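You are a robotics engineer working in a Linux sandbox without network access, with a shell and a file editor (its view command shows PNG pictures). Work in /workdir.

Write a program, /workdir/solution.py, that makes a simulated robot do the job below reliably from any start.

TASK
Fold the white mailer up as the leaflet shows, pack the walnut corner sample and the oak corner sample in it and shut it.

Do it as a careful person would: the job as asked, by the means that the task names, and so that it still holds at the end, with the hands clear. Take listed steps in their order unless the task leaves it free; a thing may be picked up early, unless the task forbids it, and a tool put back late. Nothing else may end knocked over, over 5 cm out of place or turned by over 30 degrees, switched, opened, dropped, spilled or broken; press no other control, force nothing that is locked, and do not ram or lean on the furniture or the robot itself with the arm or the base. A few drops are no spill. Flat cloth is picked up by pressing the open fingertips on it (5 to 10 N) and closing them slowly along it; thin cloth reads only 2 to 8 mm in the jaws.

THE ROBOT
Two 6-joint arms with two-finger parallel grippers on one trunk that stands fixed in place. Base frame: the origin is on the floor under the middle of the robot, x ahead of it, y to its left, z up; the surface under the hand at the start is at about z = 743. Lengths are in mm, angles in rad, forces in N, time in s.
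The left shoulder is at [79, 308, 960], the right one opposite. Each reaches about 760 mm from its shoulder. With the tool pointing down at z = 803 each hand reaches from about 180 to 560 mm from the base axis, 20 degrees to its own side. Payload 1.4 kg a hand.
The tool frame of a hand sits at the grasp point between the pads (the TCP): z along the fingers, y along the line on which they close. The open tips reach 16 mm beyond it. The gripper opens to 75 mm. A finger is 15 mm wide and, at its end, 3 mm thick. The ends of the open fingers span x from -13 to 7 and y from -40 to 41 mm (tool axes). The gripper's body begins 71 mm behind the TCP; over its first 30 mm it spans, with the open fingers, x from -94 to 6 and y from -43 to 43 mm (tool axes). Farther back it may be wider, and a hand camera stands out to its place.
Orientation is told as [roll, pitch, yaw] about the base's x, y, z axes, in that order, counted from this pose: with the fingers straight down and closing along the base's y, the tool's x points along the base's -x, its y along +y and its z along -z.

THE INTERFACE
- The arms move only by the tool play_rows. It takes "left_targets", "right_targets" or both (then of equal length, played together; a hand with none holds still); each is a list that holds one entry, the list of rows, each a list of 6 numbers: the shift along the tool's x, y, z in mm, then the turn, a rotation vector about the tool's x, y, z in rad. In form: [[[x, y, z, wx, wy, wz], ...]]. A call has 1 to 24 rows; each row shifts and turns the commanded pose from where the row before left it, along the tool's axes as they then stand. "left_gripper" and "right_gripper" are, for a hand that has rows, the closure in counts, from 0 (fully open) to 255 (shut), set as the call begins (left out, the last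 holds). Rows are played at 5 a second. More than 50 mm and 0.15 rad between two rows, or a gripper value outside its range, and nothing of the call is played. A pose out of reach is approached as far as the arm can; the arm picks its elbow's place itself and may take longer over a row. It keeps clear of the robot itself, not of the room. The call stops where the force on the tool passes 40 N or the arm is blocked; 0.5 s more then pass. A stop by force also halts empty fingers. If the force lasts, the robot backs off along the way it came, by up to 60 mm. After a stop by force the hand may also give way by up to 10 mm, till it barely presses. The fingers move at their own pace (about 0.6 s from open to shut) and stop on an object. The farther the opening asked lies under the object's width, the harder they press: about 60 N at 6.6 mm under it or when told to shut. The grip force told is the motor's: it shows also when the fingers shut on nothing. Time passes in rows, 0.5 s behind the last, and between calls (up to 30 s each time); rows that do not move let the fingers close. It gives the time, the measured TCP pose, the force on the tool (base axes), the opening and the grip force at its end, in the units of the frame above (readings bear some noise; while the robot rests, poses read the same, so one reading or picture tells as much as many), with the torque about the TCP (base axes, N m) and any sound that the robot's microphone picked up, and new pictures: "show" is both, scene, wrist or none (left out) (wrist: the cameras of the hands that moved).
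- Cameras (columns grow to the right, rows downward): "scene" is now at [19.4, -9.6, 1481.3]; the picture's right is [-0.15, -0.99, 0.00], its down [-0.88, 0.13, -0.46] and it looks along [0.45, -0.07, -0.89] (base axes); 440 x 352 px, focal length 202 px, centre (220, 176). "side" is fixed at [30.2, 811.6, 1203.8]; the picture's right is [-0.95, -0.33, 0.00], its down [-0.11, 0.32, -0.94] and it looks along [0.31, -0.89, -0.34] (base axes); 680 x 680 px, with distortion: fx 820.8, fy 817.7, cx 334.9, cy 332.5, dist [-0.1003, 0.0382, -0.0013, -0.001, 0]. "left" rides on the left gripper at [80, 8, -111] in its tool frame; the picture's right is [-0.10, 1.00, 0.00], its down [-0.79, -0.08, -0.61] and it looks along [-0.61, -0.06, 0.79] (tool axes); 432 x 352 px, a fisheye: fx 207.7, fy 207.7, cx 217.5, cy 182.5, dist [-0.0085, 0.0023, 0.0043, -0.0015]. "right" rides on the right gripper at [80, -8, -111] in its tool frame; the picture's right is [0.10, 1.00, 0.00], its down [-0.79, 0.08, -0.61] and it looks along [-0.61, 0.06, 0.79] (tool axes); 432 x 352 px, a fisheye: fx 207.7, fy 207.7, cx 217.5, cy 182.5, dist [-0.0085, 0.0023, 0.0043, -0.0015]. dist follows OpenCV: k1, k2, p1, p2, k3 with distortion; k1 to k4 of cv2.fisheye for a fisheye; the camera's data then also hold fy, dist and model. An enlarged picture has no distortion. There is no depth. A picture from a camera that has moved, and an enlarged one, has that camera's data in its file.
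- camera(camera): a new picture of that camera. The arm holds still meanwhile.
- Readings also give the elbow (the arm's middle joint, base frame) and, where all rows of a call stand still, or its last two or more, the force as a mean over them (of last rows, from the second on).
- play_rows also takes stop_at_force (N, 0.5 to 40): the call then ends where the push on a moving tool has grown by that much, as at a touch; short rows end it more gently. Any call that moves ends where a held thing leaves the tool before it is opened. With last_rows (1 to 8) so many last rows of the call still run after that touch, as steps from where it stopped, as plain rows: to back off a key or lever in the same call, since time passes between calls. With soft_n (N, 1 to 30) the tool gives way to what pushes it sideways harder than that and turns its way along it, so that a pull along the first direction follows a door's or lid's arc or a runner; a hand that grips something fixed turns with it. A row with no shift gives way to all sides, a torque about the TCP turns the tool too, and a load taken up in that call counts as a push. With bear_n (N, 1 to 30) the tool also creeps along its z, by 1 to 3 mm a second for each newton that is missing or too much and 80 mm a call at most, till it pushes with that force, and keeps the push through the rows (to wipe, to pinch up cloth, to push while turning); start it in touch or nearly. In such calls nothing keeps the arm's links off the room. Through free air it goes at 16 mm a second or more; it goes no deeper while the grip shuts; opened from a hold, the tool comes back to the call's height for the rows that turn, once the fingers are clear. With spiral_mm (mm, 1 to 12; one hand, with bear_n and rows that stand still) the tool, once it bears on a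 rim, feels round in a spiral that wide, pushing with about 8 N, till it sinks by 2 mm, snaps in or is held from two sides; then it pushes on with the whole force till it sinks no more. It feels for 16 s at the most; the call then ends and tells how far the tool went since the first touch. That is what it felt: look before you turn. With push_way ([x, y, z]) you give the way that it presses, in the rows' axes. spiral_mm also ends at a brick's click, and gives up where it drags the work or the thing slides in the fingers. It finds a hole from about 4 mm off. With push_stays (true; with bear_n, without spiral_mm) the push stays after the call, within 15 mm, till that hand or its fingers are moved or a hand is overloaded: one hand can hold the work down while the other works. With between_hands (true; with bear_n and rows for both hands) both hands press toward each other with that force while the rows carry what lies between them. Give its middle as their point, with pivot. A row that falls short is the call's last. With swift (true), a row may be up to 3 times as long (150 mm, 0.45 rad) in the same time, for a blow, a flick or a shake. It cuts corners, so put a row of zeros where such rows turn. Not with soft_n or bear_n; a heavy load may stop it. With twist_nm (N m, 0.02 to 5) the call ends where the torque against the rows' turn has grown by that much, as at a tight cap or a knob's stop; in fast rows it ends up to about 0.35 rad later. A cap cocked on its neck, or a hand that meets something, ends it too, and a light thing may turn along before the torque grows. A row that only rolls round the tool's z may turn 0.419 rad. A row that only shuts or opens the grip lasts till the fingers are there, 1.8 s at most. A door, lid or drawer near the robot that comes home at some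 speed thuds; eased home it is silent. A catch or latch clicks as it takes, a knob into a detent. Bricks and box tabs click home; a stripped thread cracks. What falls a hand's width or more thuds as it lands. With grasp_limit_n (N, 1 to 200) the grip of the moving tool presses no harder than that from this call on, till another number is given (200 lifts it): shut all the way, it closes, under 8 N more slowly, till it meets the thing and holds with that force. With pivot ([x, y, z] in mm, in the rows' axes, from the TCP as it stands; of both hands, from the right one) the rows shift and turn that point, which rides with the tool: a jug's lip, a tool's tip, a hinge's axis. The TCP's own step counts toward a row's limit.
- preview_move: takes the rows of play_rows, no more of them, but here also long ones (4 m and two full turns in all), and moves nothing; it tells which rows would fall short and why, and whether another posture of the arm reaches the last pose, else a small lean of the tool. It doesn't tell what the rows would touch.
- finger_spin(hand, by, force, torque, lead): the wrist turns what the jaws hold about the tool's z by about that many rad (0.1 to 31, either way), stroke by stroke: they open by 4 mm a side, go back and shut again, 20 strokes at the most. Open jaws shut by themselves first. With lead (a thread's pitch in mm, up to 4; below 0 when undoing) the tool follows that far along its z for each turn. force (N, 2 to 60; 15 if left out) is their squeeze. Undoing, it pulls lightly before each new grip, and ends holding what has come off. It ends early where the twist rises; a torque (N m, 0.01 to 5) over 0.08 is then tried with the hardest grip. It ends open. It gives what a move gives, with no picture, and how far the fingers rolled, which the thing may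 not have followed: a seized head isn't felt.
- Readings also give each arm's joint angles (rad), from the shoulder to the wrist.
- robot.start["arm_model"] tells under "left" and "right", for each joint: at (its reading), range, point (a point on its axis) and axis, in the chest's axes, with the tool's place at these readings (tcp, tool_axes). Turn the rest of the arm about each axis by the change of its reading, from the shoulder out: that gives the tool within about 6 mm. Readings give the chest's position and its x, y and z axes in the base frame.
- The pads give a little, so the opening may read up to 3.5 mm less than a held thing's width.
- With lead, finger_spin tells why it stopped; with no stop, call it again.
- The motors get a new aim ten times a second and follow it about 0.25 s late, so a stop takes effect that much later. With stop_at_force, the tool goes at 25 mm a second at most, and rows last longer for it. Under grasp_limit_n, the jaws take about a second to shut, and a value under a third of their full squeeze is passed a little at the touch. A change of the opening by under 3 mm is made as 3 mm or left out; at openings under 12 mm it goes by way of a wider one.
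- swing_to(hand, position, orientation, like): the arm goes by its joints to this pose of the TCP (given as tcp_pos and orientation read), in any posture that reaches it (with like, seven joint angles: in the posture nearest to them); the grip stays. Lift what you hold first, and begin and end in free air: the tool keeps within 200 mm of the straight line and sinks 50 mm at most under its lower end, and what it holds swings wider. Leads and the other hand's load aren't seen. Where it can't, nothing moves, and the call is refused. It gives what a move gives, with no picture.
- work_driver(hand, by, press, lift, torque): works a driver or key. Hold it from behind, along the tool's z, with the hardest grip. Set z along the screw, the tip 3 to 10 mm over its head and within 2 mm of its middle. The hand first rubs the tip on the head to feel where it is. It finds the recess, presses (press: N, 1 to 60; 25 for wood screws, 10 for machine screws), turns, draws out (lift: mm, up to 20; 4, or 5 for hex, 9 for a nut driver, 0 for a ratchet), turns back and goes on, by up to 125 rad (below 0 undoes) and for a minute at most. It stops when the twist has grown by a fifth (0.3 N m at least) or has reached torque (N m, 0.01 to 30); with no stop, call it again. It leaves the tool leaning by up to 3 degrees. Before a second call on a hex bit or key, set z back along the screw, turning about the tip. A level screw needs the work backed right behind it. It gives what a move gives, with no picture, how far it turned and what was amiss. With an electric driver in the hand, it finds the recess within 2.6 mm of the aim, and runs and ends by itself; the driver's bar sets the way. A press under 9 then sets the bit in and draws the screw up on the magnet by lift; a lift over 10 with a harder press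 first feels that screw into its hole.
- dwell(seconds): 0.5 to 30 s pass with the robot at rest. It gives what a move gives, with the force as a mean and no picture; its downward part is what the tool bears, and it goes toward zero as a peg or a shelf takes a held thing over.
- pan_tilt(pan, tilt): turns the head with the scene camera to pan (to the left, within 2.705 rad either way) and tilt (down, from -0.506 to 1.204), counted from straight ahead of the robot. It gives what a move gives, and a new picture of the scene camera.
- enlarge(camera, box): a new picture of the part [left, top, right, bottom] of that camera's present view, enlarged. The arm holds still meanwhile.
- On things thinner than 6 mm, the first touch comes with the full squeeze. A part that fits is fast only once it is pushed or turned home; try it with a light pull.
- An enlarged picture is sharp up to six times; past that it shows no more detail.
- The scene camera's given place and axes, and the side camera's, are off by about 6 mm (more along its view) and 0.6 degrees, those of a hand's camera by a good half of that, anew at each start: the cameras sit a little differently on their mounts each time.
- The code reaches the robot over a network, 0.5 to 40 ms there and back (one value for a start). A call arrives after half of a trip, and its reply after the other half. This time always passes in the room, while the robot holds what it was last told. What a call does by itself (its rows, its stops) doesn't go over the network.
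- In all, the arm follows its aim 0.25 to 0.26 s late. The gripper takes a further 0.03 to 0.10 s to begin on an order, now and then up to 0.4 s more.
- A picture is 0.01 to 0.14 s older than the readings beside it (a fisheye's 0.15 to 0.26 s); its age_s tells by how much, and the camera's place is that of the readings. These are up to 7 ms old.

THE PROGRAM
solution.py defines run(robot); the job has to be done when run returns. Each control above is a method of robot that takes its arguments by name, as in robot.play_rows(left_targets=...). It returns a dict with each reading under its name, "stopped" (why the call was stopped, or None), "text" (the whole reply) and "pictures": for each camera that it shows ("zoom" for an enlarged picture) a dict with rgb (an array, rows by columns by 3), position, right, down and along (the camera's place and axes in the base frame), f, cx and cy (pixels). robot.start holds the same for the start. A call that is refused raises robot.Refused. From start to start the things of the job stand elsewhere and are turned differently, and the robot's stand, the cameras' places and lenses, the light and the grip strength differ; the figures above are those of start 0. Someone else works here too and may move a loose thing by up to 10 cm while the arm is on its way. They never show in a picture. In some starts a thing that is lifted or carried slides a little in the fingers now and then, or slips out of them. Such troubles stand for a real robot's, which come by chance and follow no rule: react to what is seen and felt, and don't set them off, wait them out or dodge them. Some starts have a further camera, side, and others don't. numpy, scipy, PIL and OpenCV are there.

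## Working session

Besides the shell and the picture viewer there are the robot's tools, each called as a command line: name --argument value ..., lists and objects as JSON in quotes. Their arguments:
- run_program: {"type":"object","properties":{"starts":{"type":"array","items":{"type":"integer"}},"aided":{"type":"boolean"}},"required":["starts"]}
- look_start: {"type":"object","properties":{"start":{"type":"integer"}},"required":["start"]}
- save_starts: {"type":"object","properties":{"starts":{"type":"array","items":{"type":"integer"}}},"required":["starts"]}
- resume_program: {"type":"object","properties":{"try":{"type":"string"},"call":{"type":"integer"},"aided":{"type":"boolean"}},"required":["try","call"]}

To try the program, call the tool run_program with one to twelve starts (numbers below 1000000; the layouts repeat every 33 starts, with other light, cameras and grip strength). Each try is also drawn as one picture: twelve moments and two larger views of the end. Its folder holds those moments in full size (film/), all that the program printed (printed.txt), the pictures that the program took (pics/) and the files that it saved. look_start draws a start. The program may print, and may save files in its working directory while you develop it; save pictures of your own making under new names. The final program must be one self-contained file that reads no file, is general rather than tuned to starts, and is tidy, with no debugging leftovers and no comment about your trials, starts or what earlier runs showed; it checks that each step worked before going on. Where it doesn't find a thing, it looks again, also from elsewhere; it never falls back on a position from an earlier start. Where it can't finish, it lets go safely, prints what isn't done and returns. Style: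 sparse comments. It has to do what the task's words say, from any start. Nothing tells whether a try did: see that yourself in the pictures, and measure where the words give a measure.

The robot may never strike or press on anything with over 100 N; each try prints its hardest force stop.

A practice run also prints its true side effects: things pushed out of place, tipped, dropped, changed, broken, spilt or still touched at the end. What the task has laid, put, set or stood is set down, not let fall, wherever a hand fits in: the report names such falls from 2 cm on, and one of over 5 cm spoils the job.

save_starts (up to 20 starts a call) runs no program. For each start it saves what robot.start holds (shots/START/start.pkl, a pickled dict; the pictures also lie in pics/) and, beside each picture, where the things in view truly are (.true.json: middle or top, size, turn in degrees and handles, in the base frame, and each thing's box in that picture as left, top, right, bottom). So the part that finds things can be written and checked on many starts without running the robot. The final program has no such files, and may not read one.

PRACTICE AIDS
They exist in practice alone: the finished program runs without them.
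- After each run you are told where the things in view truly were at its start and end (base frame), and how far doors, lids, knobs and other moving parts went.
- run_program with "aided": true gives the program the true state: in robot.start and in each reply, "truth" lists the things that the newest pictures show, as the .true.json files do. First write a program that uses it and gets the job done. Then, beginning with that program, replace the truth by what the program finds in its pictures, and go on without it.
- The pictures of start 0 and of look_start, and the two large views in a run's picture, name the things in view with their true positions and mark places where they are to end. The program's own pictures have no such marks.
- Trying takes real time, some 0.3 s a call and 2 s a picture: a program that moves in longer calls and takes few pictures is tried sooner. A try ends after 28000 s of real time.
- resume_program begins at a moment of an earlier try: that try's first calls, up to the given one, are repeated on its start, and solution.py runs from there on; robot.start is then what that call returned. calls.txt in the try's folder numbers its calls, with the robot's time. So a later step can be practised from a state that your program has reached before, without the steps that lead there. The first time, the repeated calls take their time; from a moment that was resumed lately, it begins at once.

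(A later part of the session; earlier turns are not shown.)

```bash
cd /workdir && cat src/g_fold.py
```

```text
# Rolling a side: angles of its two creases, the fingers' places on the inner and outer wall, push inward and down.
# The upper crease is folded first and fully, else the tabs would hang over their slots.
ROLL = ((3, 18, 13, 36, 3, 1), (20, 25, 12, 33, 6.5, 3), (45, 28, 11, 29, 7, 8), (75, 28, 10, 25, 5, 14),
        (100, 28, 10, 23, 3, 21), (100, 36, 20, 25, 2, 8), (100, 42, 32, 26, 2, 6), (100, 48, 40, 22, 2, 5),
        (92, 58, 50, 14, 1, 3))


def crease_moment(width, angle):
    return width * (0.6 + 0.003 * angle)


def outward(panel):
    return np.cross(EZ, PANELS[panel][2])


def across(out, lean, side, flip):
    """Jaws that close along `out`; the wrist leans by `lean` toward `out` and by `side` toward the camera."""
    heading = deg(np.arctan2(out[1], out[0])) + 90 * flip
    return turn(np.cross(EZ, out) * rad(lean)) @ tool_axes(heading, side, heading + 180)


def backed(T, by):
    return T @ frame(None, (0, 0, -by))


def outer_pad(R, out, opening):
    """The lowest corner of the pad that lies toward `out`, in the tool's axes."""
    return vec(np.clip(-40 * R[2, 0], -6, 6), opening / 2 * np.sign(R[:, 1] @ out), 16)


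class Folder(Bench):
    """The single folds. Places and directions are in the axes of the mailer's base."""

    def spot(self, panel, point, angles=None):
        return apply(panel_frames(np.eye(4), {**self.angles, **(angles or {})})[panel], point)

    def at(self, place, R, point=TIP):
        return self.box @ frame(R, vec(*place) - R @ point)

    def way(self, direction):
        return np.asarray(direction, float) @ self.box[:3, :3].T

    def where(self, hand, point=TIP):
        return apply(inverse(self.box) @ self.arms[hand].pose, point)

    def reach(self, hand, T, over, opening, within=None):
        self.travel(hand, T, self.table + over - 16, opening, check=self.check_place)
        if within:
            self.settle(hand, within=within)

    def stroke(self, hand, pose, force, steps, speed=50., **options):
        return self.move({hand: [pose(t) for t in steps]}, speed, {hand: self.way([force(t) for t in steps])}, **options)

    def press(self, hand, place, R, over, force=20.):
        self.arms[hand].point = TIP
        T = self.at((*place, 0)[:3], R)
        if not self.arms[hand].push.any() or span(T, self.arms[hand].goal) > 10:
            self.reach(hand, shifted(T, 14 * EZ), over, 0, 2)
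            self.move({hand: shifted(T, EZ)}, 20)
        self.move({}, pushes={hand: -force * EZ})

    def hold_base(self, hand, force=20.):
        s = SIDE[hand]
        self.press(hand, (-8, 52 * s), tool_axes(-90 * s, 24, 112 * s), 120, force)

    def hold_wall(self, hand, x, lean, force):
        s = SIDE[hand]
        self.press(hand, (x, 101 * s, 65), tool_axes(90 * s, lean, 90 * s), 80, force)
        if self.miss(hand) > 14:
            raise Trouble('the fingers slid off the side wall')

    def lift_off(self, hand, by=(0, 0, 60)):
        self.move({}, pushes={hand: NO_PUSH})
        self.move({hand: shifted(self.arms[hand].goal, self.way(by))}, 100)

    def stand_by(self, hand):
        s = SIDE[hand]
        self.travel(hand, self.at((-30, 230 * s, 130), tool_axes(-90 * s, 22, 90 * s)), self.table + 95)

    def pry(self, hand, panel, edge, flip, side, angle, inward=3.):
        """One finger stands behind the crease; the other takes the flat panel by its edge and tips it up."""
        arm, out = self.arms[hand], outward(panel)
        R = across(out, 3, side, flip)
        pad, edge = outer_pad(R, out, 75), vec(*edge, -2 * HALF)
        arm.point = pad * (1, 0, 1)
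        self.reach(hand, self.at(edge + 4 * out + 10 * EZ, R, pad), 60, 75, 1.5)
        self.move({hand: self.at(edge + 4 * out, R, pad)}, 20)
        self.move({}, pushes={hand: -8 * EZ})
        self.move({hand: self.at(edge + 2 * out, R, pad)}, 20, {hand: self.way(-8 * EZ - 2 * out)}, {hand: 67})
        toe, heel = (pad * (1, s * arm.opening / 75, 1) for s in (1, -1))
        for shove in (5, 8):
            LOG('toe', (self.where(hand, toe) - edge) @ out)
            if (self.where(hand, toe) - edge) @ out > 2:
                self.move({}, pushes={hand: self.way(-7 * EZ - shove * out)})
        arm.point = heel * (1, 0.75, 1)
        self.move({}, pushes={hand: self.way(-19 * EZ - inward * out)})
        r = self.grip(hand, 35, 8)
        LOG('pry', self.where(hand, toe) - edge, arm.opening, r[hand + '_grasp_force'])
        if arm.opening < 50:
            return
        arm.point, pivot = heel, np.maximum(self.where(hand, heel), (-np.inf, -np.inf, -3))
        self.move({hand: [self.at(pivot, across(out, -t, side, flip), heel) for t in (0, angle / 2, angle)]}, 35)
        LOG('tilted', arm.opening)

    def end_pry(self, hand, panel):
        self.open(hand, 75)
        T = shifted(self.arms[hand].goal, self.way(25 * EZ + 4 * outward(panel)))
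        self.move({hand: [T, shifted(T, 25 * EZ)]}, 60, {hand: [NO_PUSH] * 2})

    def pry_side(self, hand):
        s = SIDE[hand]
        self.pry(hand, hand + ' inner', (-10, END_Y * s), -s, 0, 42)
        self.end_pry(hand, hand + ' inner')

    def pry_front(self):
        self.pry('left', 'front', (-129.7, 50), 1, 20, 36, 9)
        self.end_pry('left', 'front')

    def fold_front(self):
        """A pad lifts the loosened wall by its edge and bends it far over, since it springs back."""
        arm, edge, begin = self.arms['left'], vec(-129.7, 62, -HALF), self.angles['front']

        def pose(t, off=0.):
            place = (self.spot('front', edge, {'front': t}) - 13 * EZ if t < 85 else
                     self.spot('front', edge + 13 * EX, {'front': t}))
            R = across(-EX, np.interp(t, (30, 60, 90, 150), (6, 12, 4, -8)), 18, 1)
            return self.at((place[0] - off, place[1], max(place[2], 0.5)), R, arm.point)

        def force(t):
            return vec(np.interp(t, (10, 30, 60, 85, 140), (9, 7.5, 5, 3.8, 2.5)), 0, np.interp(t, (30, 90, 140), (1, 0, -4)))

        R = across(-EX, 0, 18, 1)
        arm.point = outer_pad(R, -EX, 64)
        self.reach('left', shifted(pose(begin, 8), 20 * EZ), 70, 64, 2)
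        self.move({'left': [pose(begin, 8), pose(begin, -1)]}, 25)
        self.move({}, pushes={'left': self.way(force(begin))})
        self.stroke('left', pose, force, np.linspace(begin, max(begin, 75), 8)[1:], 40)
        SEE(self, 'left', 75)
        arm.point = outer_pad(R, -EX, 25)
        self.stroke('left', pose, force, (84, 92, 100, 110, 120, 130, 140, 148), 40, openings={'left': 25})
        SEE(self, 'left', 'front peak')
        self.robot.dwell(seconds=10)
        self.stroke('left', pose, lambda t: force(t) * (t - 90) / 70, (135, 120, 105, 95), 40)
        self.move({'left': [pose(85), pose(72), pose(65, 6)]}, 15, {'left': [NO_PUSH] * 3})
        self.lift_off('left')

    def pin(self, t, y=None, off=0.):
        """The shut left fingers, lying under the lid while the back wall stands at t."""
        def by(angles, values):
            return np.interp(t, angles, values)
        point = (by((30, 70), (186, 172)), y or by((10, 28), (128, 84)), by((28, 80), (-22, -3)) - off)
        R = tool_axes(by((28, 90), (23, -5)), by((10, 28, 50, 130), (57, 80, 78, 70)), by((28, 90), (113, 85)))
        return self.at(self.spot('back', point, {'back': t}), R, vec(6, 0, 16))

    def pry_wing(self):
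        self.pry('left', 'left wing', (205, 151.3), -1, 22, 29)
        self.end_pry('left', 'left wing')

    def slip_under_lid(self):
        """The left fingers get under the lid by way of the loosened wing."""
        self.arms['left'].point = vec(6, 0, 16)
        self.reach('left', self.pin(11, 175), 120, 0, 3)
        self.move({'left': [self.pin(11, 168), self.pin(11, 135)]}, 40, {'left': self.way([(0, 0, -3), (0, -2, -3)])})
        SEE(self, 'left', 'under')
        self.move({'left': [self.pin(17, 130), self.pin(22, 110), self.pin(26)]}, 50,
                  {'left': self.way([(0, 0, 1), (0, -3, 1.5), (0, -3, 1.5)])})
        SEE(self, 'left', 'taken')

    def reach_under_lid(self):
        t = self.angles['back']
        self.arms['left'].point = vec(6, 0, 16)
        self.reach('left', self.pin(t, 190, 8), 0, 0, 3)
        self.move({'left': [self.pin(t, 84, 8), self.pin(t)]}, 60)

    def push_back(self, end):
        begin = self.angles['back']

        def force(t):
            return vec(-np.sin(rad(t)), 0, np.cos(rad(t))) * np.interp(t - begin, (0, 30), (1, 2.4))
        self.stroke('left', self.pin, force, np.linspace(begin, end, 10)[1:])
        SEE(self, 'left', 'back peak')

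    def loosen_back(self):
        self.push_back(88)
        self.move({'left': [self.pin(t) for t in (70, 55, 42)]}, 80, {'left': NO_PUSH})
        self.lift_off('right')

    def fold_back(self):
        self.push_back(146)
        self.robot.dwell(seconds=10)
        self.move({'left': [self.pin(t) for t in (130, 115, 100, 88)]}, 40, {'left': NO_PUSH})
        self.move({'left': [self.pin(80), self.pin(70)]}, 12)
        self.move({'left': [self.pin(62, 84, 10), self.pin(62, 190, 10)]}, 100)

    def pinch_pose(self, hand, panel, point, lean, angles, flip=1):
        """The jaws on both faces of a flap of the raised lid, coming from the side."""
        s, self.arms[hand].point = SIDE[hand], TIP
        R = turn(EY * np.pi / 2) @ tool_axes(-90 * s * flip, lean, 90 * s)
        return panel_frames(self.box, {**self.angles, **angles})[panel] @ frame(R, vec(*point, 0) - R @ TIP)

    def pinch(self, hand, T, opening, force):
        self.reach(hand, backed(T, 60), 0, opening)
        self.move({hand: T}, 60)
        self.settle(hand, within=3)
        self.grip(hand, 0, force)

    def straighten_wing(self, hand):
        """A wing that leans inward would catch the side wall."""
        panel = hand + ' wing'
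        bent, back, flat = (self.pinch_pose(hand, panel, (205, 122 * SIDE[hand]), 60, {panel: t}) for t in (self.angles[panel], -17, -4))
        self.pinch(hand, bent, 60, 6)
        self.move({hand: back}, 40)
        SEE(self, hand, 'wing back', (50, 0, 130))
        self.move({hand: flat}, 40, openings={hand: 40})
        self.move({hand: backed(flat, 60)}, 80)

    def fold_ear(self, hand, wall):
        s, name, arm = SIDE[hand], f'{hand} {wall} ear', self.arms[hand]
        arm.point = vec(-7, 0, 16)

        def pose(t, off=0.):
            place = self.spot(name, (96 if wall == 'back' else -96, 155 * s, -4 - off), {name: t})
            toward = np.interp(t, (0, 40), (108, 132)) if wall == 'back' else 95
            return self.at(place, tool_axes(-(71 + toward / 4) * s, np.interp(t, (20, 80), (55, 44)), toward * s), arm.point)

        def force(t):
            return panel_frames(np.eye(4), {**self.angles, name: t})[name][:3, 2] * crease_moment(57, t) / 50

        begin = self.angles.get(name, 0)
        self.reach(hand, shifted(pose(begin, 16), self.way((0, 25 * s, 50))), 130, 0)
        self.move({hand: pose(begin, 16)}, 80)
        self.stroke(hand, pose, force, [*np.linspace(begin, 150, 10), 135, 115, 100])
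        self.move({hand: [pose(85), pose(70)]}, 15, {hand: [NO_PUSH] * 2})
        self.move({hand: shifted(pose(70, 10), 70 * EZ)}, 100)

    def ear_jaws(self, hand, y, z):
        self.arms[hand].point = vec(-22, 0, -6)
        return self.at((0, y * SIDE[hand], z), tool_axes(90 * SIDE[hand], 52, 90 * SIDE[hand]), self.arms[hand].point)

    def straddle_ears(self, hand):
        s = SIDE[hand]
        corners = np.array([self.spot(f'{hand} {wall} ear', (x, 150 * s, 0)) for wall, x in (('front', -121), ('back', 121))])
        y, z = s * corners[:, 1].mean(), corners[:, 2].max()
        self.reach(hand, self.ear_jaws(hand, y, z + 14), 130, 75, 2.5)
        self.move({hand: self.ear_jaws(hand, y, z - 3)}, 20, {hand: -3 * EZ})
        SEE(self, hand, 'on')

    def clamp_ears(self, hand, *openings):
        """The jaws draw the two ears of one side together and down, which holds both walls upright."""
        for opening in openings:
            T = self.ear_jaws(hand, np.interp(opening, (30, 32, 62), (86, 92, 112)), 42 + opening / 3)
            self.move({hand: T}, 20, {hand: -8 * EZ}, {hand: opening})
            SEE(self, hand, opening, (20, 0, 30))

    def side_pose(self, hand, y, z, lean, point=TIP):
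        s = SIDE[hand]
        return self.at((-18, s * y, z), across(s * EY, lean, np.interp(lean, (20, 50, 75), (20, 16, 8)), -s), point)

    def behind_side(self, hand, t):
        radius, a = np.interp(t, (0, 15, 80), (88, 50, 54)), rad(t)
        return self.side_pose(hand, WALL_Y + radius * np.cos(a) + 3 * np.sin(a),
                              max(4, radius * np.sin(a) - 6 * np.cos(a)), np.interp(t, (10, 40), (62, 78)))

    def raise_side(self, hand, begin):
        def force(t):
            return vec(0, -SIDE[hand] * 2.5, 1.5 * np.cos(rad(t))) * min(1, (t - begin) / 15)
        self.stroke(hand, lambda t: self.behind_side(hand, t), force, np.linspace(begin, 90, 7), 35)
        SEE(self, hand, 'raised', (0, 100 * SIDE[hand], 50))

    def side_jaws(self, hand, top, inner, along, height):
        s, angles = SIDE[hand], {hand + ' outer': 90, hand + ' top': top, hand + ' inner': inner}
        tips = self.spot(hand + ' inner', (0, s * (INNER_Y + along), -HALF), angles), vec(0, s * (WALL_Y + HALF), height)
        span, middle = tips[0] - tips[1], np.mean(tips, 0)
        return self.side_pose(hand, s * middle[1], middle[2], deg(np.arctan2(span[2], -s * span[1]))), np.linalg.norm(span)

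    def straddle_side(self, hand):
        T, opening = self.side_jaws(hand, *ROLL[0][:4])
        self.move({hand: shifted(T, self.way(12 * SIDE[hand] * EY))}, 40, {hand: NO_PUSH})
        self.open(hand, opening)

    def roll_side(self, hand, rows=ROLL):
        """One finger stays on the outer wall; the other wipes the inner wall over and down."""
        for *shape, inward, down in rows:
            T, opening = self.side_jaws(hand, *shape)
            self.move({hand: T}, 35, {hand: self.way((0, -SIDE[hand] * inward, -down))}, {hand: opening}, grasp_limit_n=20)
            SEE(self, hand, f'{shape[:2]}', (0, 100 * SIDE[hand], 50))
            if self.miss(hand) > 23:
                raise Trouble('the fingers slid off the side')

    def squeeze_side(self, hand):
        """The tabs scrape over the base; tilting the shut jaws clicks them into the slots, and once more seats them."""
        out, other = self.way((0, SIDE[hand], 0)), self.arms[OTHER[hand]]
        hold, opening = other.push, other.opening
        self.move({hand: self.side_pose(hand, 97, 13, -8)}, 20, {hand: 2 * out}, {hand: 34})
        for count, lean in enumerate((-15, -22, -22)):
            clicked = 'click' in self.heard or DRY
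            if count == 2 and not clicked:
                return False
            self.move({hand: self.side_pose(hand, 103, 14, -3)}, 20, {hand: 3 * out}, {hand: 0}, grasp_limit_n=200)
            SIDES(self, hand, 'squeezed')
            self.move({}, pushes={other.hand: hold / 4}, openings={other.hand: opening + 5})
            self.move({hand: self.side_pose(hand, 105, 50, lean, vec(-13, 0, -18))}, 20, {hand: 0.8 * lean * EZ})
            SIDES(self, hand, 'tilted')
            self.move({}, pushes={hand: -5 * EZ, other.hand: hold}, openings={other.hand: opening})
            self.move({hand: self.side_pose(hand, 105, 20, 0)}, 40, {hand: NO_PUSH}, {hand: 45})
            SIDES(self, hand, 'open')
            if clicked:
                return True

    def seat_side(self, hand):
        self.heard = ''
        self.angles.update({hand + ' outer': 90, hand + ' top': 90, hand + ' inner': 90})
        for _ in range(4):
            if self.squeeze_side(hand):
                self.locked.add(hand)
                self.angles.update(dict.fromkeys(self.locked_creases(), 90), front=89.5, back=89.5)
                self.lift_off(hand)
                return
            self.roll_side(hand, ROLL[:4:-1] + ROLL[4:])
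        raise Trouble('the tabs did not click')

    def spread_ears(self, hand):
        """The jaws pass between the two ears and open, which bends both far over."""
        s, arm = SIDE[hand], self.arms[hand]
        arm.point, R = vec(6, 0, 0), turn(-EY * rad(9)) @ tool_axes(90 * s, 10, 90 * s)

        def go(y, opening, speed, push=0.):
            self.move({hand: self.at((1, s * y, 35), R, arm.point)}, speed, {hand: self.way((0, -s * push, 0))}, {hand: opening})
            SEE(self, hand, y)
        self.reach(hand, self.at((1, s * 140, 35), R, arm.point), 90, 36, 2.5)
        for step in ((85, 36, 50, 3), (70, 55, 30, 3), (52, 75, 30, 2), (70, 75, 20), (85, 55, 15), (130, 40, 15)):
            go(*step)

    def back_lid(self, hand):
        """Presses the base down, with the wrist as a stop before the upright lid."""
        place = vec(-18, 30 * SIDE[hand], 20)
        covered = any(cKDTree(apply(pose, SAMPLE_TOP)).query(apply(self.box, place))[0] < 12 for pose in self.samples)
        self.press(hand, place * (1, 1, covered), tool_axes(0, 19, 180), 85, 8)
        self.lean_on_base(hand, 10, 20)

    def lean_on_base(self, hand, lean, force):
        T = self.at(apply(inverse(self.box) @ self.arms[hand].goal, TIP), tool_axes(0, lean, 180))
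        self.move({hand: T}, 40, {hand: -force * EZ})

    def flap_pose(self, hand, panel, t, opening, off=0.):
        """The jaws astride a wing's crease, with the front pad's end on the wing."""
        s = SIDE[hand]
        R, point = tool_axes(90 * s, 55, 90 * s), (203, 135 * s, -HALF - off)
        self.arms[hand].point = vec(3, -np.sign(R[0, 1]) * opening / 2, 16)
        return self.at(self.spot(panel, point, {panel: t}), R, self.arms[hand].point)

    def squeeze_flap(self, hand, panel, push):
        for t in (130, 150, 175):
            opening = 42 * np.sin(rad(t)) + 2 if t < 170 else 0
            self.move({hand: self.flap_pose(hand, panel, t, max(opening, 8))}, 30,
                      {hand: self.way(push) * (175 - t) / 50}, {hand: opening})
            SEE(self, hand, t, (50, 0, 130))

    def free_flap(self, hand, panel):
        for t, opening in ((150, 26), (130, 44), (110, 64), (85, 75)):
            self.move({hand: self.flap_pose(hand, panel, t, opening)}, 20, {hand: NO_PUSH}, {hand: opening})
            SEE(self, hand, t, (50, 0, 130))
        self.move({hand: backed(self.arms[hand].goal, 50)}, 80)

    def fold_wing(self, hand):
        panel = hand + ' wing'
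        begin = self.angles.get(panel, 0)

        def force(t):
            return 2.2 * vec(-np.cos(rad(t - 10)), -SIDE[hand] * np.sin(rad(t - 10)), 0)

        T = self.flap_pose(hand, panel, begin, 58, 18)
        self.reach(hand, backed(T, 50), 0, 58)
        self.move({hand: T}, 80)
        self.stroke(hand, lambda t: self.flap_pose(hand, panel, t, 58), force, np.linspace(begin, 112, 8)[1:])
        self.squeeze_flap(hand, panel, (0, -2 * SIDE[hand], 0))

    def tuck_pose(self, hand, lid, tuck):
        return self.pinch_pose(hand, 'tuck', (290, 73 * SIDE[hand]), 79, {'lid': lid, 'tuck': tuck}, -1)

    def pinch_tuck(self, hand):
        lid, tuck = self.angles['lid'], self.angles['tuck']
        self.pinch(hand, self.tuck_pose(hand, lid, tuck), np.interp(tuck, (0, 70), (50, 26)), 200)

    def lead_tuck(self, hand, lid, tuck, push=NO_PUSH):
        steps = np.linspace((self.angles['lid'], self.angles['tuck']), (lid, tuck), 10)[1:]
        pushes = np.linspace(self.arms[hand].push, self.way(push), 10)[1:]
        self.move({hand: [self.tuck_pose(hand, *angles) for angles in steps]}, 80, {hand: pushes})
        self.angles.update(lid=lid, tuck=tuck)
        SEE(self, hand, 'twist', (50, 0, 130))

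    def fold_tuck(self, hand):
        """Turns the pinched tuck flap till it slopes down, and lets its crease slacken."""
        self.lead_tuck(hand, 2, 109, (1.5, 0, -2))
        self.robot.dwell(seconds=15)
        self.lead_tuck(hand, 7, 102, (1, 0, -6))

    def lid_jaws(self, hand, lid, tuck, on_tuck, gap=0.):
        """The jaws astride the edge where lid and tuck flap meet: pose and opening."""
        s, angles = SIDE[hand], {'lid': lid, 'tuck': tuck}
        tips = (self.spot('lid', (TUCK_X - np.interp(lid, (0, 60), (max(10, tuck - 102), 36)), 20 * s, -HALF - gap), angles),
                self.spot('tuck', (TUCK_X + on_tuck, 20 * s, -HALF), angles))
        span = tips[0] - tips[1]
        R = turn(-EY * np.arctan2(span[2], span[0])) @ tool_axes(-87 * s, np.interp(lid, (0, 50), (62, 40)), 95 * s)
        self.arms[hand].point = vec(5, 0, 16)
        return self.at(np.mean(tips, 0), R, self.arms[hand].point), np.linalg.norm(span)

    def straddle_lid(self, hand):
        T, opening = self.lid_jaws(hand, self.angles['lid'], self.angles['tuck'], 42, 8)
        self.reach(hand, shifted(T, 25 * EZ), 0, opening, 2.5)
        self.move({hand: T}, 20, {hand: -5 * EZ})
        SEE(self, hand, 'on', (50, 0, 130))

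    def free_tuck(self, hand):
        free = shifted(self.arms[hand].goal, -7 * panel_frames(self.box, self.angles)['tuck'][:3, 2])
        self.move({hand: free}, 20, {hand: NO_PUSH}, {hand: 19})
        self.move({hand: backed(free, 60)}, 80)
        self.stand_by(hand)

    def lid_lag(self, hand):
        """By how many degrees about the lid's crease the hand trails its aim."""
        arm, hinge = self.arms[hand], self.spot('back', (LID_X, 0, 0))
        aim, now = (apply(inverse(self.box) @ T, arm.point) - hinge for T in (arm.goal, arm.pose))
        return deg(np.arctan2(-aim[0], aim[2]) - np.arctan2(-now[0], now[2]))

    def swing_lid(self, hand, lid, push, tuck=123):
        T, opening = self.lid_jaws(hand, lid, tuck, 37)
        self.move({hand: T}, 40, {hand: -push * EZ}, {hand: opening})
        LOG('lid', lid, self.lid_lag(hand), self.arms[hand].squeeze)
        SEE(self, hand, f'{lid:.0f}', (0, 0, 100))

    def lower_lid(self, hand):
        """The jaws keep the tuck flap bent till its edge is behind the front wall. False if it catches or slips out."""
        begin, tuck = self.angles['lid'], 123
        self.swing_lid(hand, begin, 5.5)
        if self.lid_lag(hand) < -9:
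            # A slack lid runs ahead, which shifts the mailer and calls for a tighter hold.
            self.angles.update(lid=begin - self.lid_lag(hand), tuck=115)
            self.look()
            tuck = 130
        for lid in (*np.linspace(begin, 60, 5)[1:], 70):
            self.swing_lid(hand, lid, np.interp(lid, (0, 60), (6, 2)), tuck)
            if self.lid_lag(hand) > 25 or 28 < lid < 55 and self.arms[hand].squeeze < 1 and not DRY:
                return False
        for push in (4, 6, 8):
            if self.lid_lag(hand) > 2:
                self.swing_lid(hand, 70, push, tuck)
        return self.lid_lag(hand) < 15

    def shut_lid(self, hand):
        if self.lower_lid(hand):
            for lid, tuck, along in ((74, 116, 30), (77, 100, 24), (80, 75, 20), (84, 40, 18), (90, 10, 16)):
                T, opening = self.lid_jaws(hand, lid, tuck, along)
                self.move({hand: T}, 30, {hand: -4 * EZ}, {hand: opening})
                SEE(self, hand, lid, (0, 0, 60))
            self.move({}, pushes={hand: -9 * EZ})
            SEE(self, hand, 'home', (0, 0, 60))
            self.angles.update(lid=90, tuck=90)
        else:
            self.swing_lid(hand, 25, 1)
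            self.angles.update(lid=25, tuck=70)
        self.move({hand: shifted(self.arms[hand].goal, 25 * EZ)}, 30, {hand: NO_PUSH}, {hand: 75})
        self.lift_off(hand, (0, 0, 45))
```

```bash
cd /workdir && cat src/i_job.py && grep -n "wing\|WING\|trouble\|TROUBLE\|look" runs/138_start6/log.txt | tail -60 | cut -c1-260
```

```text
class Job(Carrier):
    """The folds in the leaflet's order, each looked at and repeated till it has worked."""

    def attempt(self, act):
        try:
            act()
        except Trouble as trouble:
            LOG('TROUBLE', trouble, [f'{f.name}:{f.lineno}' for f in traceback.extract_tb(trouble.__traceback__)[1:]])
            self.withdraw()

    def until(self, what, done, act, tries=6, look=None, least=0):
        look = look or self.look
        for count in range(tries):
            if count >= least and done():
                return
            STAGE(self, what)
            for _ in range(3):
                if self.strayed():
                    self.attempt(self.bring_back)
                    look()
            self.attempt(act)
            look()
        if not done():
            raise Trouble(f'could not {what}')

    def strayed(self):
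        if self.home is None or self.angles['lid'] > 35 or 25 < self.angles['front'] < 60:
            return False
        D = inverse(self.home) @ self.box
        return np.linalg.norm(vec(D[0, 3] / 28, D[1, 3] / 40, heading_of(D) / 7)) > 1 or self.worse_than(self.home) > 3.5

    def worse_than(self, pose):
        return np.sqrt(self.awkwardness(self.box)) - np.sqrt(self.awkwardness(pose))

    def bring_back(self):
        LOG('BACK', (inverse(self.home) @ self.box)[:2, 3], heading_of(inverse(self.home) @ self.box))
        self.withdraw()
        if self.angles['front'] > 45:
            self.drag(self.home)
        else:
            self.slide(self.route(self.home))

    def tune_arms(self):
        for hand in SIDE:
            if not (self.calibrate(hand) or self.find_blank() or self.calibrate(hand)):
                raise Trouble(f'the {hand} hand\'s camera does not show the mailer')

    def set_up(self):
        pose, share = match_blank(self.overview(), self.head, self.table)
        self.middle_y = pose[1, 3] if share > 0.5 else 0.
        self.rest()
        self.find_blank()
        self.survey()
        self.tune_arms()
        self.look_at_samples()
        self.arrange()

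    def look_at_samples(self):
        def standing():
            return [i for i, pose in enumerate(self.samples) if pose[2, 2] < 0.5]

        self.find_samples()
        self.until('lay a sample flat', lambda: not standing(), lambda: self.topple(standing()[0]), 3, self.find_samples)

    def arrange(self):
        goal = self.work_place()
        LOG('goal', goal[:2, 3], heading_of(goal), self.awkwardness(goal), self.awkwardness(self.box))

        def well_placed():
            return self.worse_than(goal) < 0.8

        in_place = well_placed()
        route = [self.box] if in_place else self.route(goal)
        kept_clear = self.plan.filled([apply(route[-1], zone) for zone in LOW_ZONES])
        kept_clear |= self.plan.distance(np.max([self.blank_cover(pose) for pose in route], 0)) < 15
        self.until('put the samples aside', lambda: not self.in_the_way(kept_clear), lambda: self.park(kept_clear), 8, self.look_at_samples)
        if not in_place:
            self.until('slide the mailer within reach', well_placed, lambda: self.slide(self.route(goal)), 8, self.find_blank)
            self.tune_arms()
        self.home = self.box

    def look_inside(self):
        self.look()
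        self.look_at_samples()

    def fill(self):
        self.rest()
        self.look_inside()
        with suppress(Trouble):
            self.until('pack the samples', lambda: all(map(self.in_slot, self.samples)), self.pack, 9, self.look_inside)
        if sum(map(self.in_tray, self.samples)) < 2:
            raise Trouble('could not pack the samples')

    def bend(self, hand):
        return self.angles[hand + ' top'] + self.angles[hand + ' inner']

    def ears(self, hand):
        return min(self.angles[hand + ' front ear'], self.angles[hand + ' back ear'])

    def loosen_side(self, hand):
        self.pry_side(hand)
        self.angles.update({hand + ' top': 3, hand + ' inner': 18})
        self.rest(hand)

    def hold_behind_front(self):
        self.press('right', (30, -50), tool_axes(100, 45, -100), 110, 26)
        self.look()

    def loosen_front(self):
        self.hold_behind_front()
        self.pry_front()
        self.angles['front'] = 10
        self.move({'left': shifted(self.arms['left'].goal, self.way((0, 40, 20)))}, 100)

    def raise_front(self):
        self.hold_behind_front()
        self.fold_front()
        self.angles['front'] = 80
        self.lift_off('right')

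    def loosen_wing(self):
        self.pry_wing()
        self.angles['left wing'] = 12
        self.rest('left')

    def raise_back(self):
        self.stand_by('left')
        if self.angles['back'] > 28:
            self.reach_under_lid()
        else:
            self.hold_base('right')
            self.look()
            self.slip_under_lid()
            self.angles['back'] = 26
            self.loosen_back()
            self.angles['back'] = 42
        self.press('right', (-20, -163), tool_axes(0, 35, -90), 90, 24)
        self.look()
        if self.angles['back'] < 25:
            raise Trouble('the lid was not lifted')
        self.fold_back()
        self.angles['back'] = 78
        self.lift_off('right')

    def flatten_wing(self, hand):
        self.hold_base(OTHER[hand], 14)
        self.look()
        self.straighten_wing(hand)
        self.angles[hand + ' wing'] = -2

    def turn_ears(self, hand):
        self.stand_by(hand)
        self.hold_base(OTHER[hand])
        self.look()
        for wall in ('back', 'front'):
            if self.angles[f'{hand} {wall} ear'] < 60:
                self.fold_ear(hand, wall)
                self.angles[f'{hand} {wall} ear'] = 75

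    def lift_side(self, hand):
        self.arms[hand].point = TIP
        self.reach(hand, self.side_pose(hand, 255, 5, 62), 90, 0, 2)
        self.look()
        self.raise_side(hand, 0)
        self.angles.update({hand + ' outer': 90, hand + ' front ear': 90, hand + ' back ear': 90})

    def lock_left(self):
        self.stand_by('left')
        self.hold_base('right')
        self.lift_side('left')
        self.move({'left': [self.behind_side('left', t) for t in (70, 50, 35)]}, 60, {'left': NO_PUSH})
        self.angles['left outer'] = 40
        self.lift_off('right', (0, 0, 110))
        self.look()
        self.straddle_ears('right')
        self.clamp_ears('right', 62, 50, 42)
        self.angles.update(front=84, back=82)
        self.look()
        self.raise_side('left', 35)
        self.clamp_ears('right', 36, 32, 30)
        self.angles.update({'front': 88, 'back': 86, 'left outer': 90})
        self.move({}, pushes={'right': -15 * EZ})
        self.look()
        self.straddle_side('left')
        self.roll_side('left')
        self.seat_side('left')
        self.move({}, pushes={'right': -5 * EZ})
        self.lift_off('right', (0, 0, 40))

    def square_right_ears(self):
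        self.hold_wall('left', -10, 35, 20)
        self.spread_ears('right')
        self.lift_off('right')
        self.lift_off('left', (0, 0, 20))
        self.angles.update({'right front ear': 88, 'right back ear': 88})

    def lock_right(self):
        self.press('left', (0, 52), tool_axes(-90, 24, 120), 95, 24)
        self.lift_side('right')
        self.look()
        self.straddle_side('right')
        self.roll_side('right')
        self.stand_by('left')
        self.seat_side('right')

    def turn_wing(self, hand):
        other = OTHER[hand]
        self.stand_by(hand)
        self.back_lid(other)
        self.fold_wing(hand)
        self.free_flap(hand, hand + ' wing')
        self.angles[hand + ' wing'] = 90
        self.lean_on_base(other, 19, 4)
        self.lift_off(other, (0, 0, 85))
        self.stand_by(other)

    def fold_up(self):
        angles = self.angles
        self.look()
        for hand in ('right', 'left'):
            self.until(f'loosen the {hand} side', lambda: self.bend(hand) > 9, lambda: self.loosen_side(hand))
        self.until('loosen the left wing', lambda: angles['left wing'] > 7 or angles['back'] > 10, self.loosen_wing)
        self.until('loosen the front wall', lambda: angles['front'] > 8, self.loosen_front)
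        self.until('raise the front wall', lambda: angles['front'] > 68, self.raise_front)
        self.until('raise the back wall', lambda: angles['back'] > 66, self.raise_back)
        self.until('flatten the left wing', lambda: angles['left wing'] < 6, lambda: self.flatten_wing('left'), least=1)
        for hand in SIDE:
            self.until(f'turn the {hand} ears in', lambda: self.ears(hand) > 60, lambda: self.turn_ears(hand))
        self.until('lock the left side', lambda: 'left' in self.locked, self.lock_left, 3)
        with suppress(Trouble):
            self.until('square the right ears', lambda: self.ears('right') > 79, self.square_right_ears, 2, least=1)
        self.until('lock the right side', lambda: 'right' in self.locked, self.lock_right, 3)
        self.fold_wings(83)

    def fold_wings(self, least):
        for hand in ('right', 'left'):
            self.until(f'fold the {hand} wing', lambda: self.angles[hand + ' wing'] > least, lambda: self.turn_wing(hand))

    def open_lid(self, hand, other):
        self.lead_tuck(hand, -38, 50)
        self.lead_tuck(hand, 0, 40)
        self.open(hand, 40)
        self.move({hand: backed(self.arms[hand].goal, 60)}, 80)
        self.lift_off(other, (0, 20 * SIDE[other], 20))

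    def tuck_in(self, hand, other):
        self.fold_tuck(hand)
        self.lift_off(other, (0, 20 * SIDE[other], 20))
        slope = self.angles['lid'] + self.angles['tuck']
        self.look()
        self.angles['tuck'] = slope - self.angles['lid']
        SEE(self, hand, 'alone')
        self.straddle_lid(other)
        self.free_tuck(hand)
        self.shut_lid(other)

    def close_lid(self):
        """A lid that stands ajar is first bent back upright."""
        hand, other = ('left', 'right') if self.box[1, 3] < 15 + 6 * heading_of(self.box) else ('right', 'left')
        ajar = self.angles['lid'] > 15
        self.hold_wall(other, -50 if ajar else -35, 40, 14)
        self.look()
        self.pinch_tuck(hand)
        (self.open_lid if ajar else self.tuck_in)(hand, other)
        self.rest()

    def look_at_lid(self):
        self.look()
        self.look_from_side()

    def shut(self):
        self.fold_wings(80)
        self.until('shut the lid', lambda: self.angles['lid'] > 80, self.close_lid, 7, self.look_at_lid)
        self.rest()


def run(robot):
    job = Job(robot)
    steps = {'finding the mailer and the samples and bringing them within reach': job.set_up, 'folding the mailer up': job.fold_up,
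             'packing the samples': job.fill, 'shutting the mailer': job.shut}
    for count, step in enumerate(steps.values()):
        try:
            step()
        except (Trouble, robot.Refused) as trouble:
            job.withdraw()
            print(f'Stopped: {trouble}. Not done:', '; '.join(list(steps)[count:]))
            return
    print('The mailer is folded up and shut, with both samples in it.')


15:[155] look (0,0,0) q95
21:[173] look (-0,0,-0) q95 Rinner=13
27:[192] look (0,-2,0) q95 Linner=13
28:[192] STAGE loosen the left wing
33:[210] look (0,0,0) q96
35:[217] look (0,-0,0) q95
40:[234] look (0,-0,-0) q95 front=17
42:[236] look (0,-0,0) q95
43:[252] look (-1,0,-0) q96
45:[261] look (0,-0,0) q96
46:[278] look (2,-2,-1) q95 back=45 !Lwing=20
47:[287] look (-1,0,0) q95 back=82 Lwing=15
48:[287] STAGE flatten the left wing
49:[295] look (0,-0,0) q94
50:[300] RELAXED left [-6.  4.  1.] ['flatten_wing', 'straighten_wing', 'move', '<genexpr>']
51:[304] look (-0,-0,0) q94
53:[307] look (0,0,-0) q95
54:[323] look (-0,0,-0) q93 front=75 back=70 Lbe=72
56:[335] look (0,0,-0) q94
57:[351] look (1,-0,0) q94 Rbe=72
59:[367] look (-0,-0,0) q94
60:[373] look (0,-0,-0) q94 Lfe=73 Lbe=72 Linner=17
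61:[386] look (0,0,0) q94 front=81 back=77 Louter=37 Rfe=90 Rbe=76 !Rbe=90
62:[392] look (1,-3,-1) q92 Lfe=82 Lbe=82 Rinner=17 !Lfe=90 !Rfe=116 !Lbe=90 !Rbe=110
65:[426] look (2,-6,-1) q93 Rfe=75 Rinner=13
68:[449] look (-0,-1,0) q91
70:[465] look (0,-0,-0) q93
71:[468] look (-0,0,-0) q92 Rfe=83 Rbe=96 !Rfe=90 !Rbe=90
74:[502] look (8,10,1) q91
75:[502] STAGE fold the right wing
80:[533] look (0,-1,-0) q89 lid=-3 Rwing=20
81:[533] STAGE fold the right wing
86:[562] look (-0,-0,0) q88 Rwing=71
87:[562] STAGE fold the right wing
92:[590] look (0,-0,-0) q89 Rwing=74
93:[590] STAGE fold the right wing
97:[608] TROUBLE a move was cut short ['<lambda>:2248', 'turn_wing:2221', 'fold_wing:1613', 'squeeze_flap:1592', 'move:876', '_spy_send:2492', 'send:841']
98:[615] look (304,-257,-7) q45 TILT15 !Rwing=101
99:[616] look (342,250,-12) q10 TILT38
100:[617] look (307,-254,-10) q40 TILT38
101:[618] look (278,164,0) q9 TILT38
102:[619] look (293,-267,-23) q56 TILT38
103:[619] GAVE UP the mailer does not look as it should
104:[619] FINAL back wall=89.4@772 left lid wing=-0.6@546 lid=-1.6@525 tuck flap=-0.0@536 right lid wing=101.2@513 wal@717 oak@717
```

```bash
cd /workdir && sed -n 71,104p runs/138_start6/log.txt | cut -c1-330; ls runs/138_start6 | head -80 | tr '\n' ' '; sed -n '500,620p' runs/138_start6/calls.txt | cut -c1-170 | tail -32
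```

```text
[468] look (-0,0,-0) q92 Rfe=83 Rbe=96 !Rfe=90 !Rbe=90
[477] STOPPED stopped in row 4 (right hand): the held thing left the tool; the comma [-1.2, 0.3, 5.3] [0.4, 0.1, -0.5]
[492] TEXT heard: click, click
[502] look (8,10,1) q91
[502] STAGE fold the right wing
[520] TEXT the left forearm leant on something, up to 7 N
[521] TEXT the left forearm leant on something, up to 9 N
[522] TEXT the left forearm leant on something, up to 16 N
[523] TEXT the left forearm leant on something, up to 16 N
[533] look (0,-1,-0) q89 lid=-3 Rwing=20
[533] STAGE fold the right wing
[550] TEXT the left forearm leant on something, up to 8 N
[551] TEXT the left forearm leant on something, up to 8 N
[552] TEXT the left forearm leant on something, up to 5 N
[553] TEXT the left forearm leant on something, up to 5 N
[562] look (-0,-0,0) q88 Rwing=71
[562] STAGE fold the right wing
[578] TEXT the left forearm leant on something, up to 8 N
[579] TEXT the left forearm leant on something, up to 12 N
[580] TEXT the left forearm leant on something, up to 12 N
[581] TEXT the left forearm leant on something, up to 4 N
[590] look (0,-0,-0) q89 Rwing=74
[590] STAGE fold the right wing
[607] TEXT the left forearm leant on something, up to 8 N
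[608] STOPPED stopped in row 2 (left hand): the force on the tool passed its limit a [-0.4, 0.4, 1.2] [0.9, 0.5, 1.3]
[608] TEXT the left forearm leant on something, up to 15 N
[608] TROUBLE a move was cut short ['<lambda>:2248', 'turn_wing:2221', 'fold_wing:1613', 'squeeze_flap:1592', 'move:876', '_spy_send:2492', 'send:841']
[615] look (304,-257,-7) q45 TILT15 !Rwing=101
[616] look (342,250,-12) q10 TILT38
[617] look (307,-254,-10) q40 TILT38
[618] look (278,164,0) q9 TILT38
[619] look (293,-267,-23) q56 TILT38
[619] GAVE UP the mailer does not look as it should
[619] FINAL back wall=89.4@772 left lid wing=-0.6@546 lid=-1.6@525 tuck flap=-0.0@536 right lid wing=101.2@513 wal@717 oak@717
calls.txt ck_155.pkl ck_173.pkl ck_192.pkl ck_210.pkl ck_217.pkl ck_234.pkl ck_236.pkl ck_252.pkl ck_261.pkl ck_278.pkl ck_287.pkl ck_295.pkl ck_304.pkl ck_307.pkl ck_323.pkl ck_335.pkl ck_351.pkl ck_367.pkl ck_373.pkl ck_386.pkl ck_392.pkl ck_426.pkl ck_449.pkl ck_465.pkl ck_468.pkl ck_502.pkl ck_533.pkl ck_55.pkl ck_562.pkl ck_590.pkl ck_85.pkl film film.png fit_0155.pkl fit_0173.pkl fit_0192.pkl fit_0210.pkl fit_0217.pkl fit_0234.pkl fit_0236.pkl fit_0252.pkl fit_0261.pkl fit_0278.pkl fit_0287.pkl fit_0295.pkl fit_0304.pkl fit_0307.pkl fit_0323.pkl fit_0335.pkl fit_0351.pkl fit_0367.pkl fit_0373.pkl fit_0386.pkl fit_0392.pkl fit_0426.pkl fit_0449.pkl fit_0465.pkl fit_0468.pkl fit_0502.pkl fit_0533.pkl fit_0562.pkl fit_0590.pkl fit_0615.pkl fit_0616.pkl fit_0617.pkl fit_0618.pkl fit_0619.pkl lags.pkl log.txt pics printed.txt solution.py 588 962.6 s play_rows
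589 965.7 s play_rows
590 965.7 s enlarge
591 971.6 s play_rows
592 972.3 s play_rows
593 975.6 s play_rows
594 975.6 s enlarge
595 976.8 s play_rows
596 977.5 s play_rows
597 978.4 s play_rows
598 979.3 s play_rows
599 980.6 s play_rows
600 981.8 s play_rows
601 983.1 s play_rows
602 988.5 s play_rows
603 989.2 s play_rows
604 990.6 s play_rows
605 992.9 s play_rows
606 994.0 s play_rows
607 995.7 s play_rows
608 996.6 s play_rows
609 997.7 s play_rows
610 999.2 s play_rows
611 1000.6 s play_rows
612 1002.1 s play_rows
613 1005.1 s play_rows
614 1008.9 s play_rows
615 1009.0 s enlarge
616 1010.1 s enlarge
617 1011.4 s enlarge
618 1012.7 s enlarge
619 1014.0 s enlarge
```

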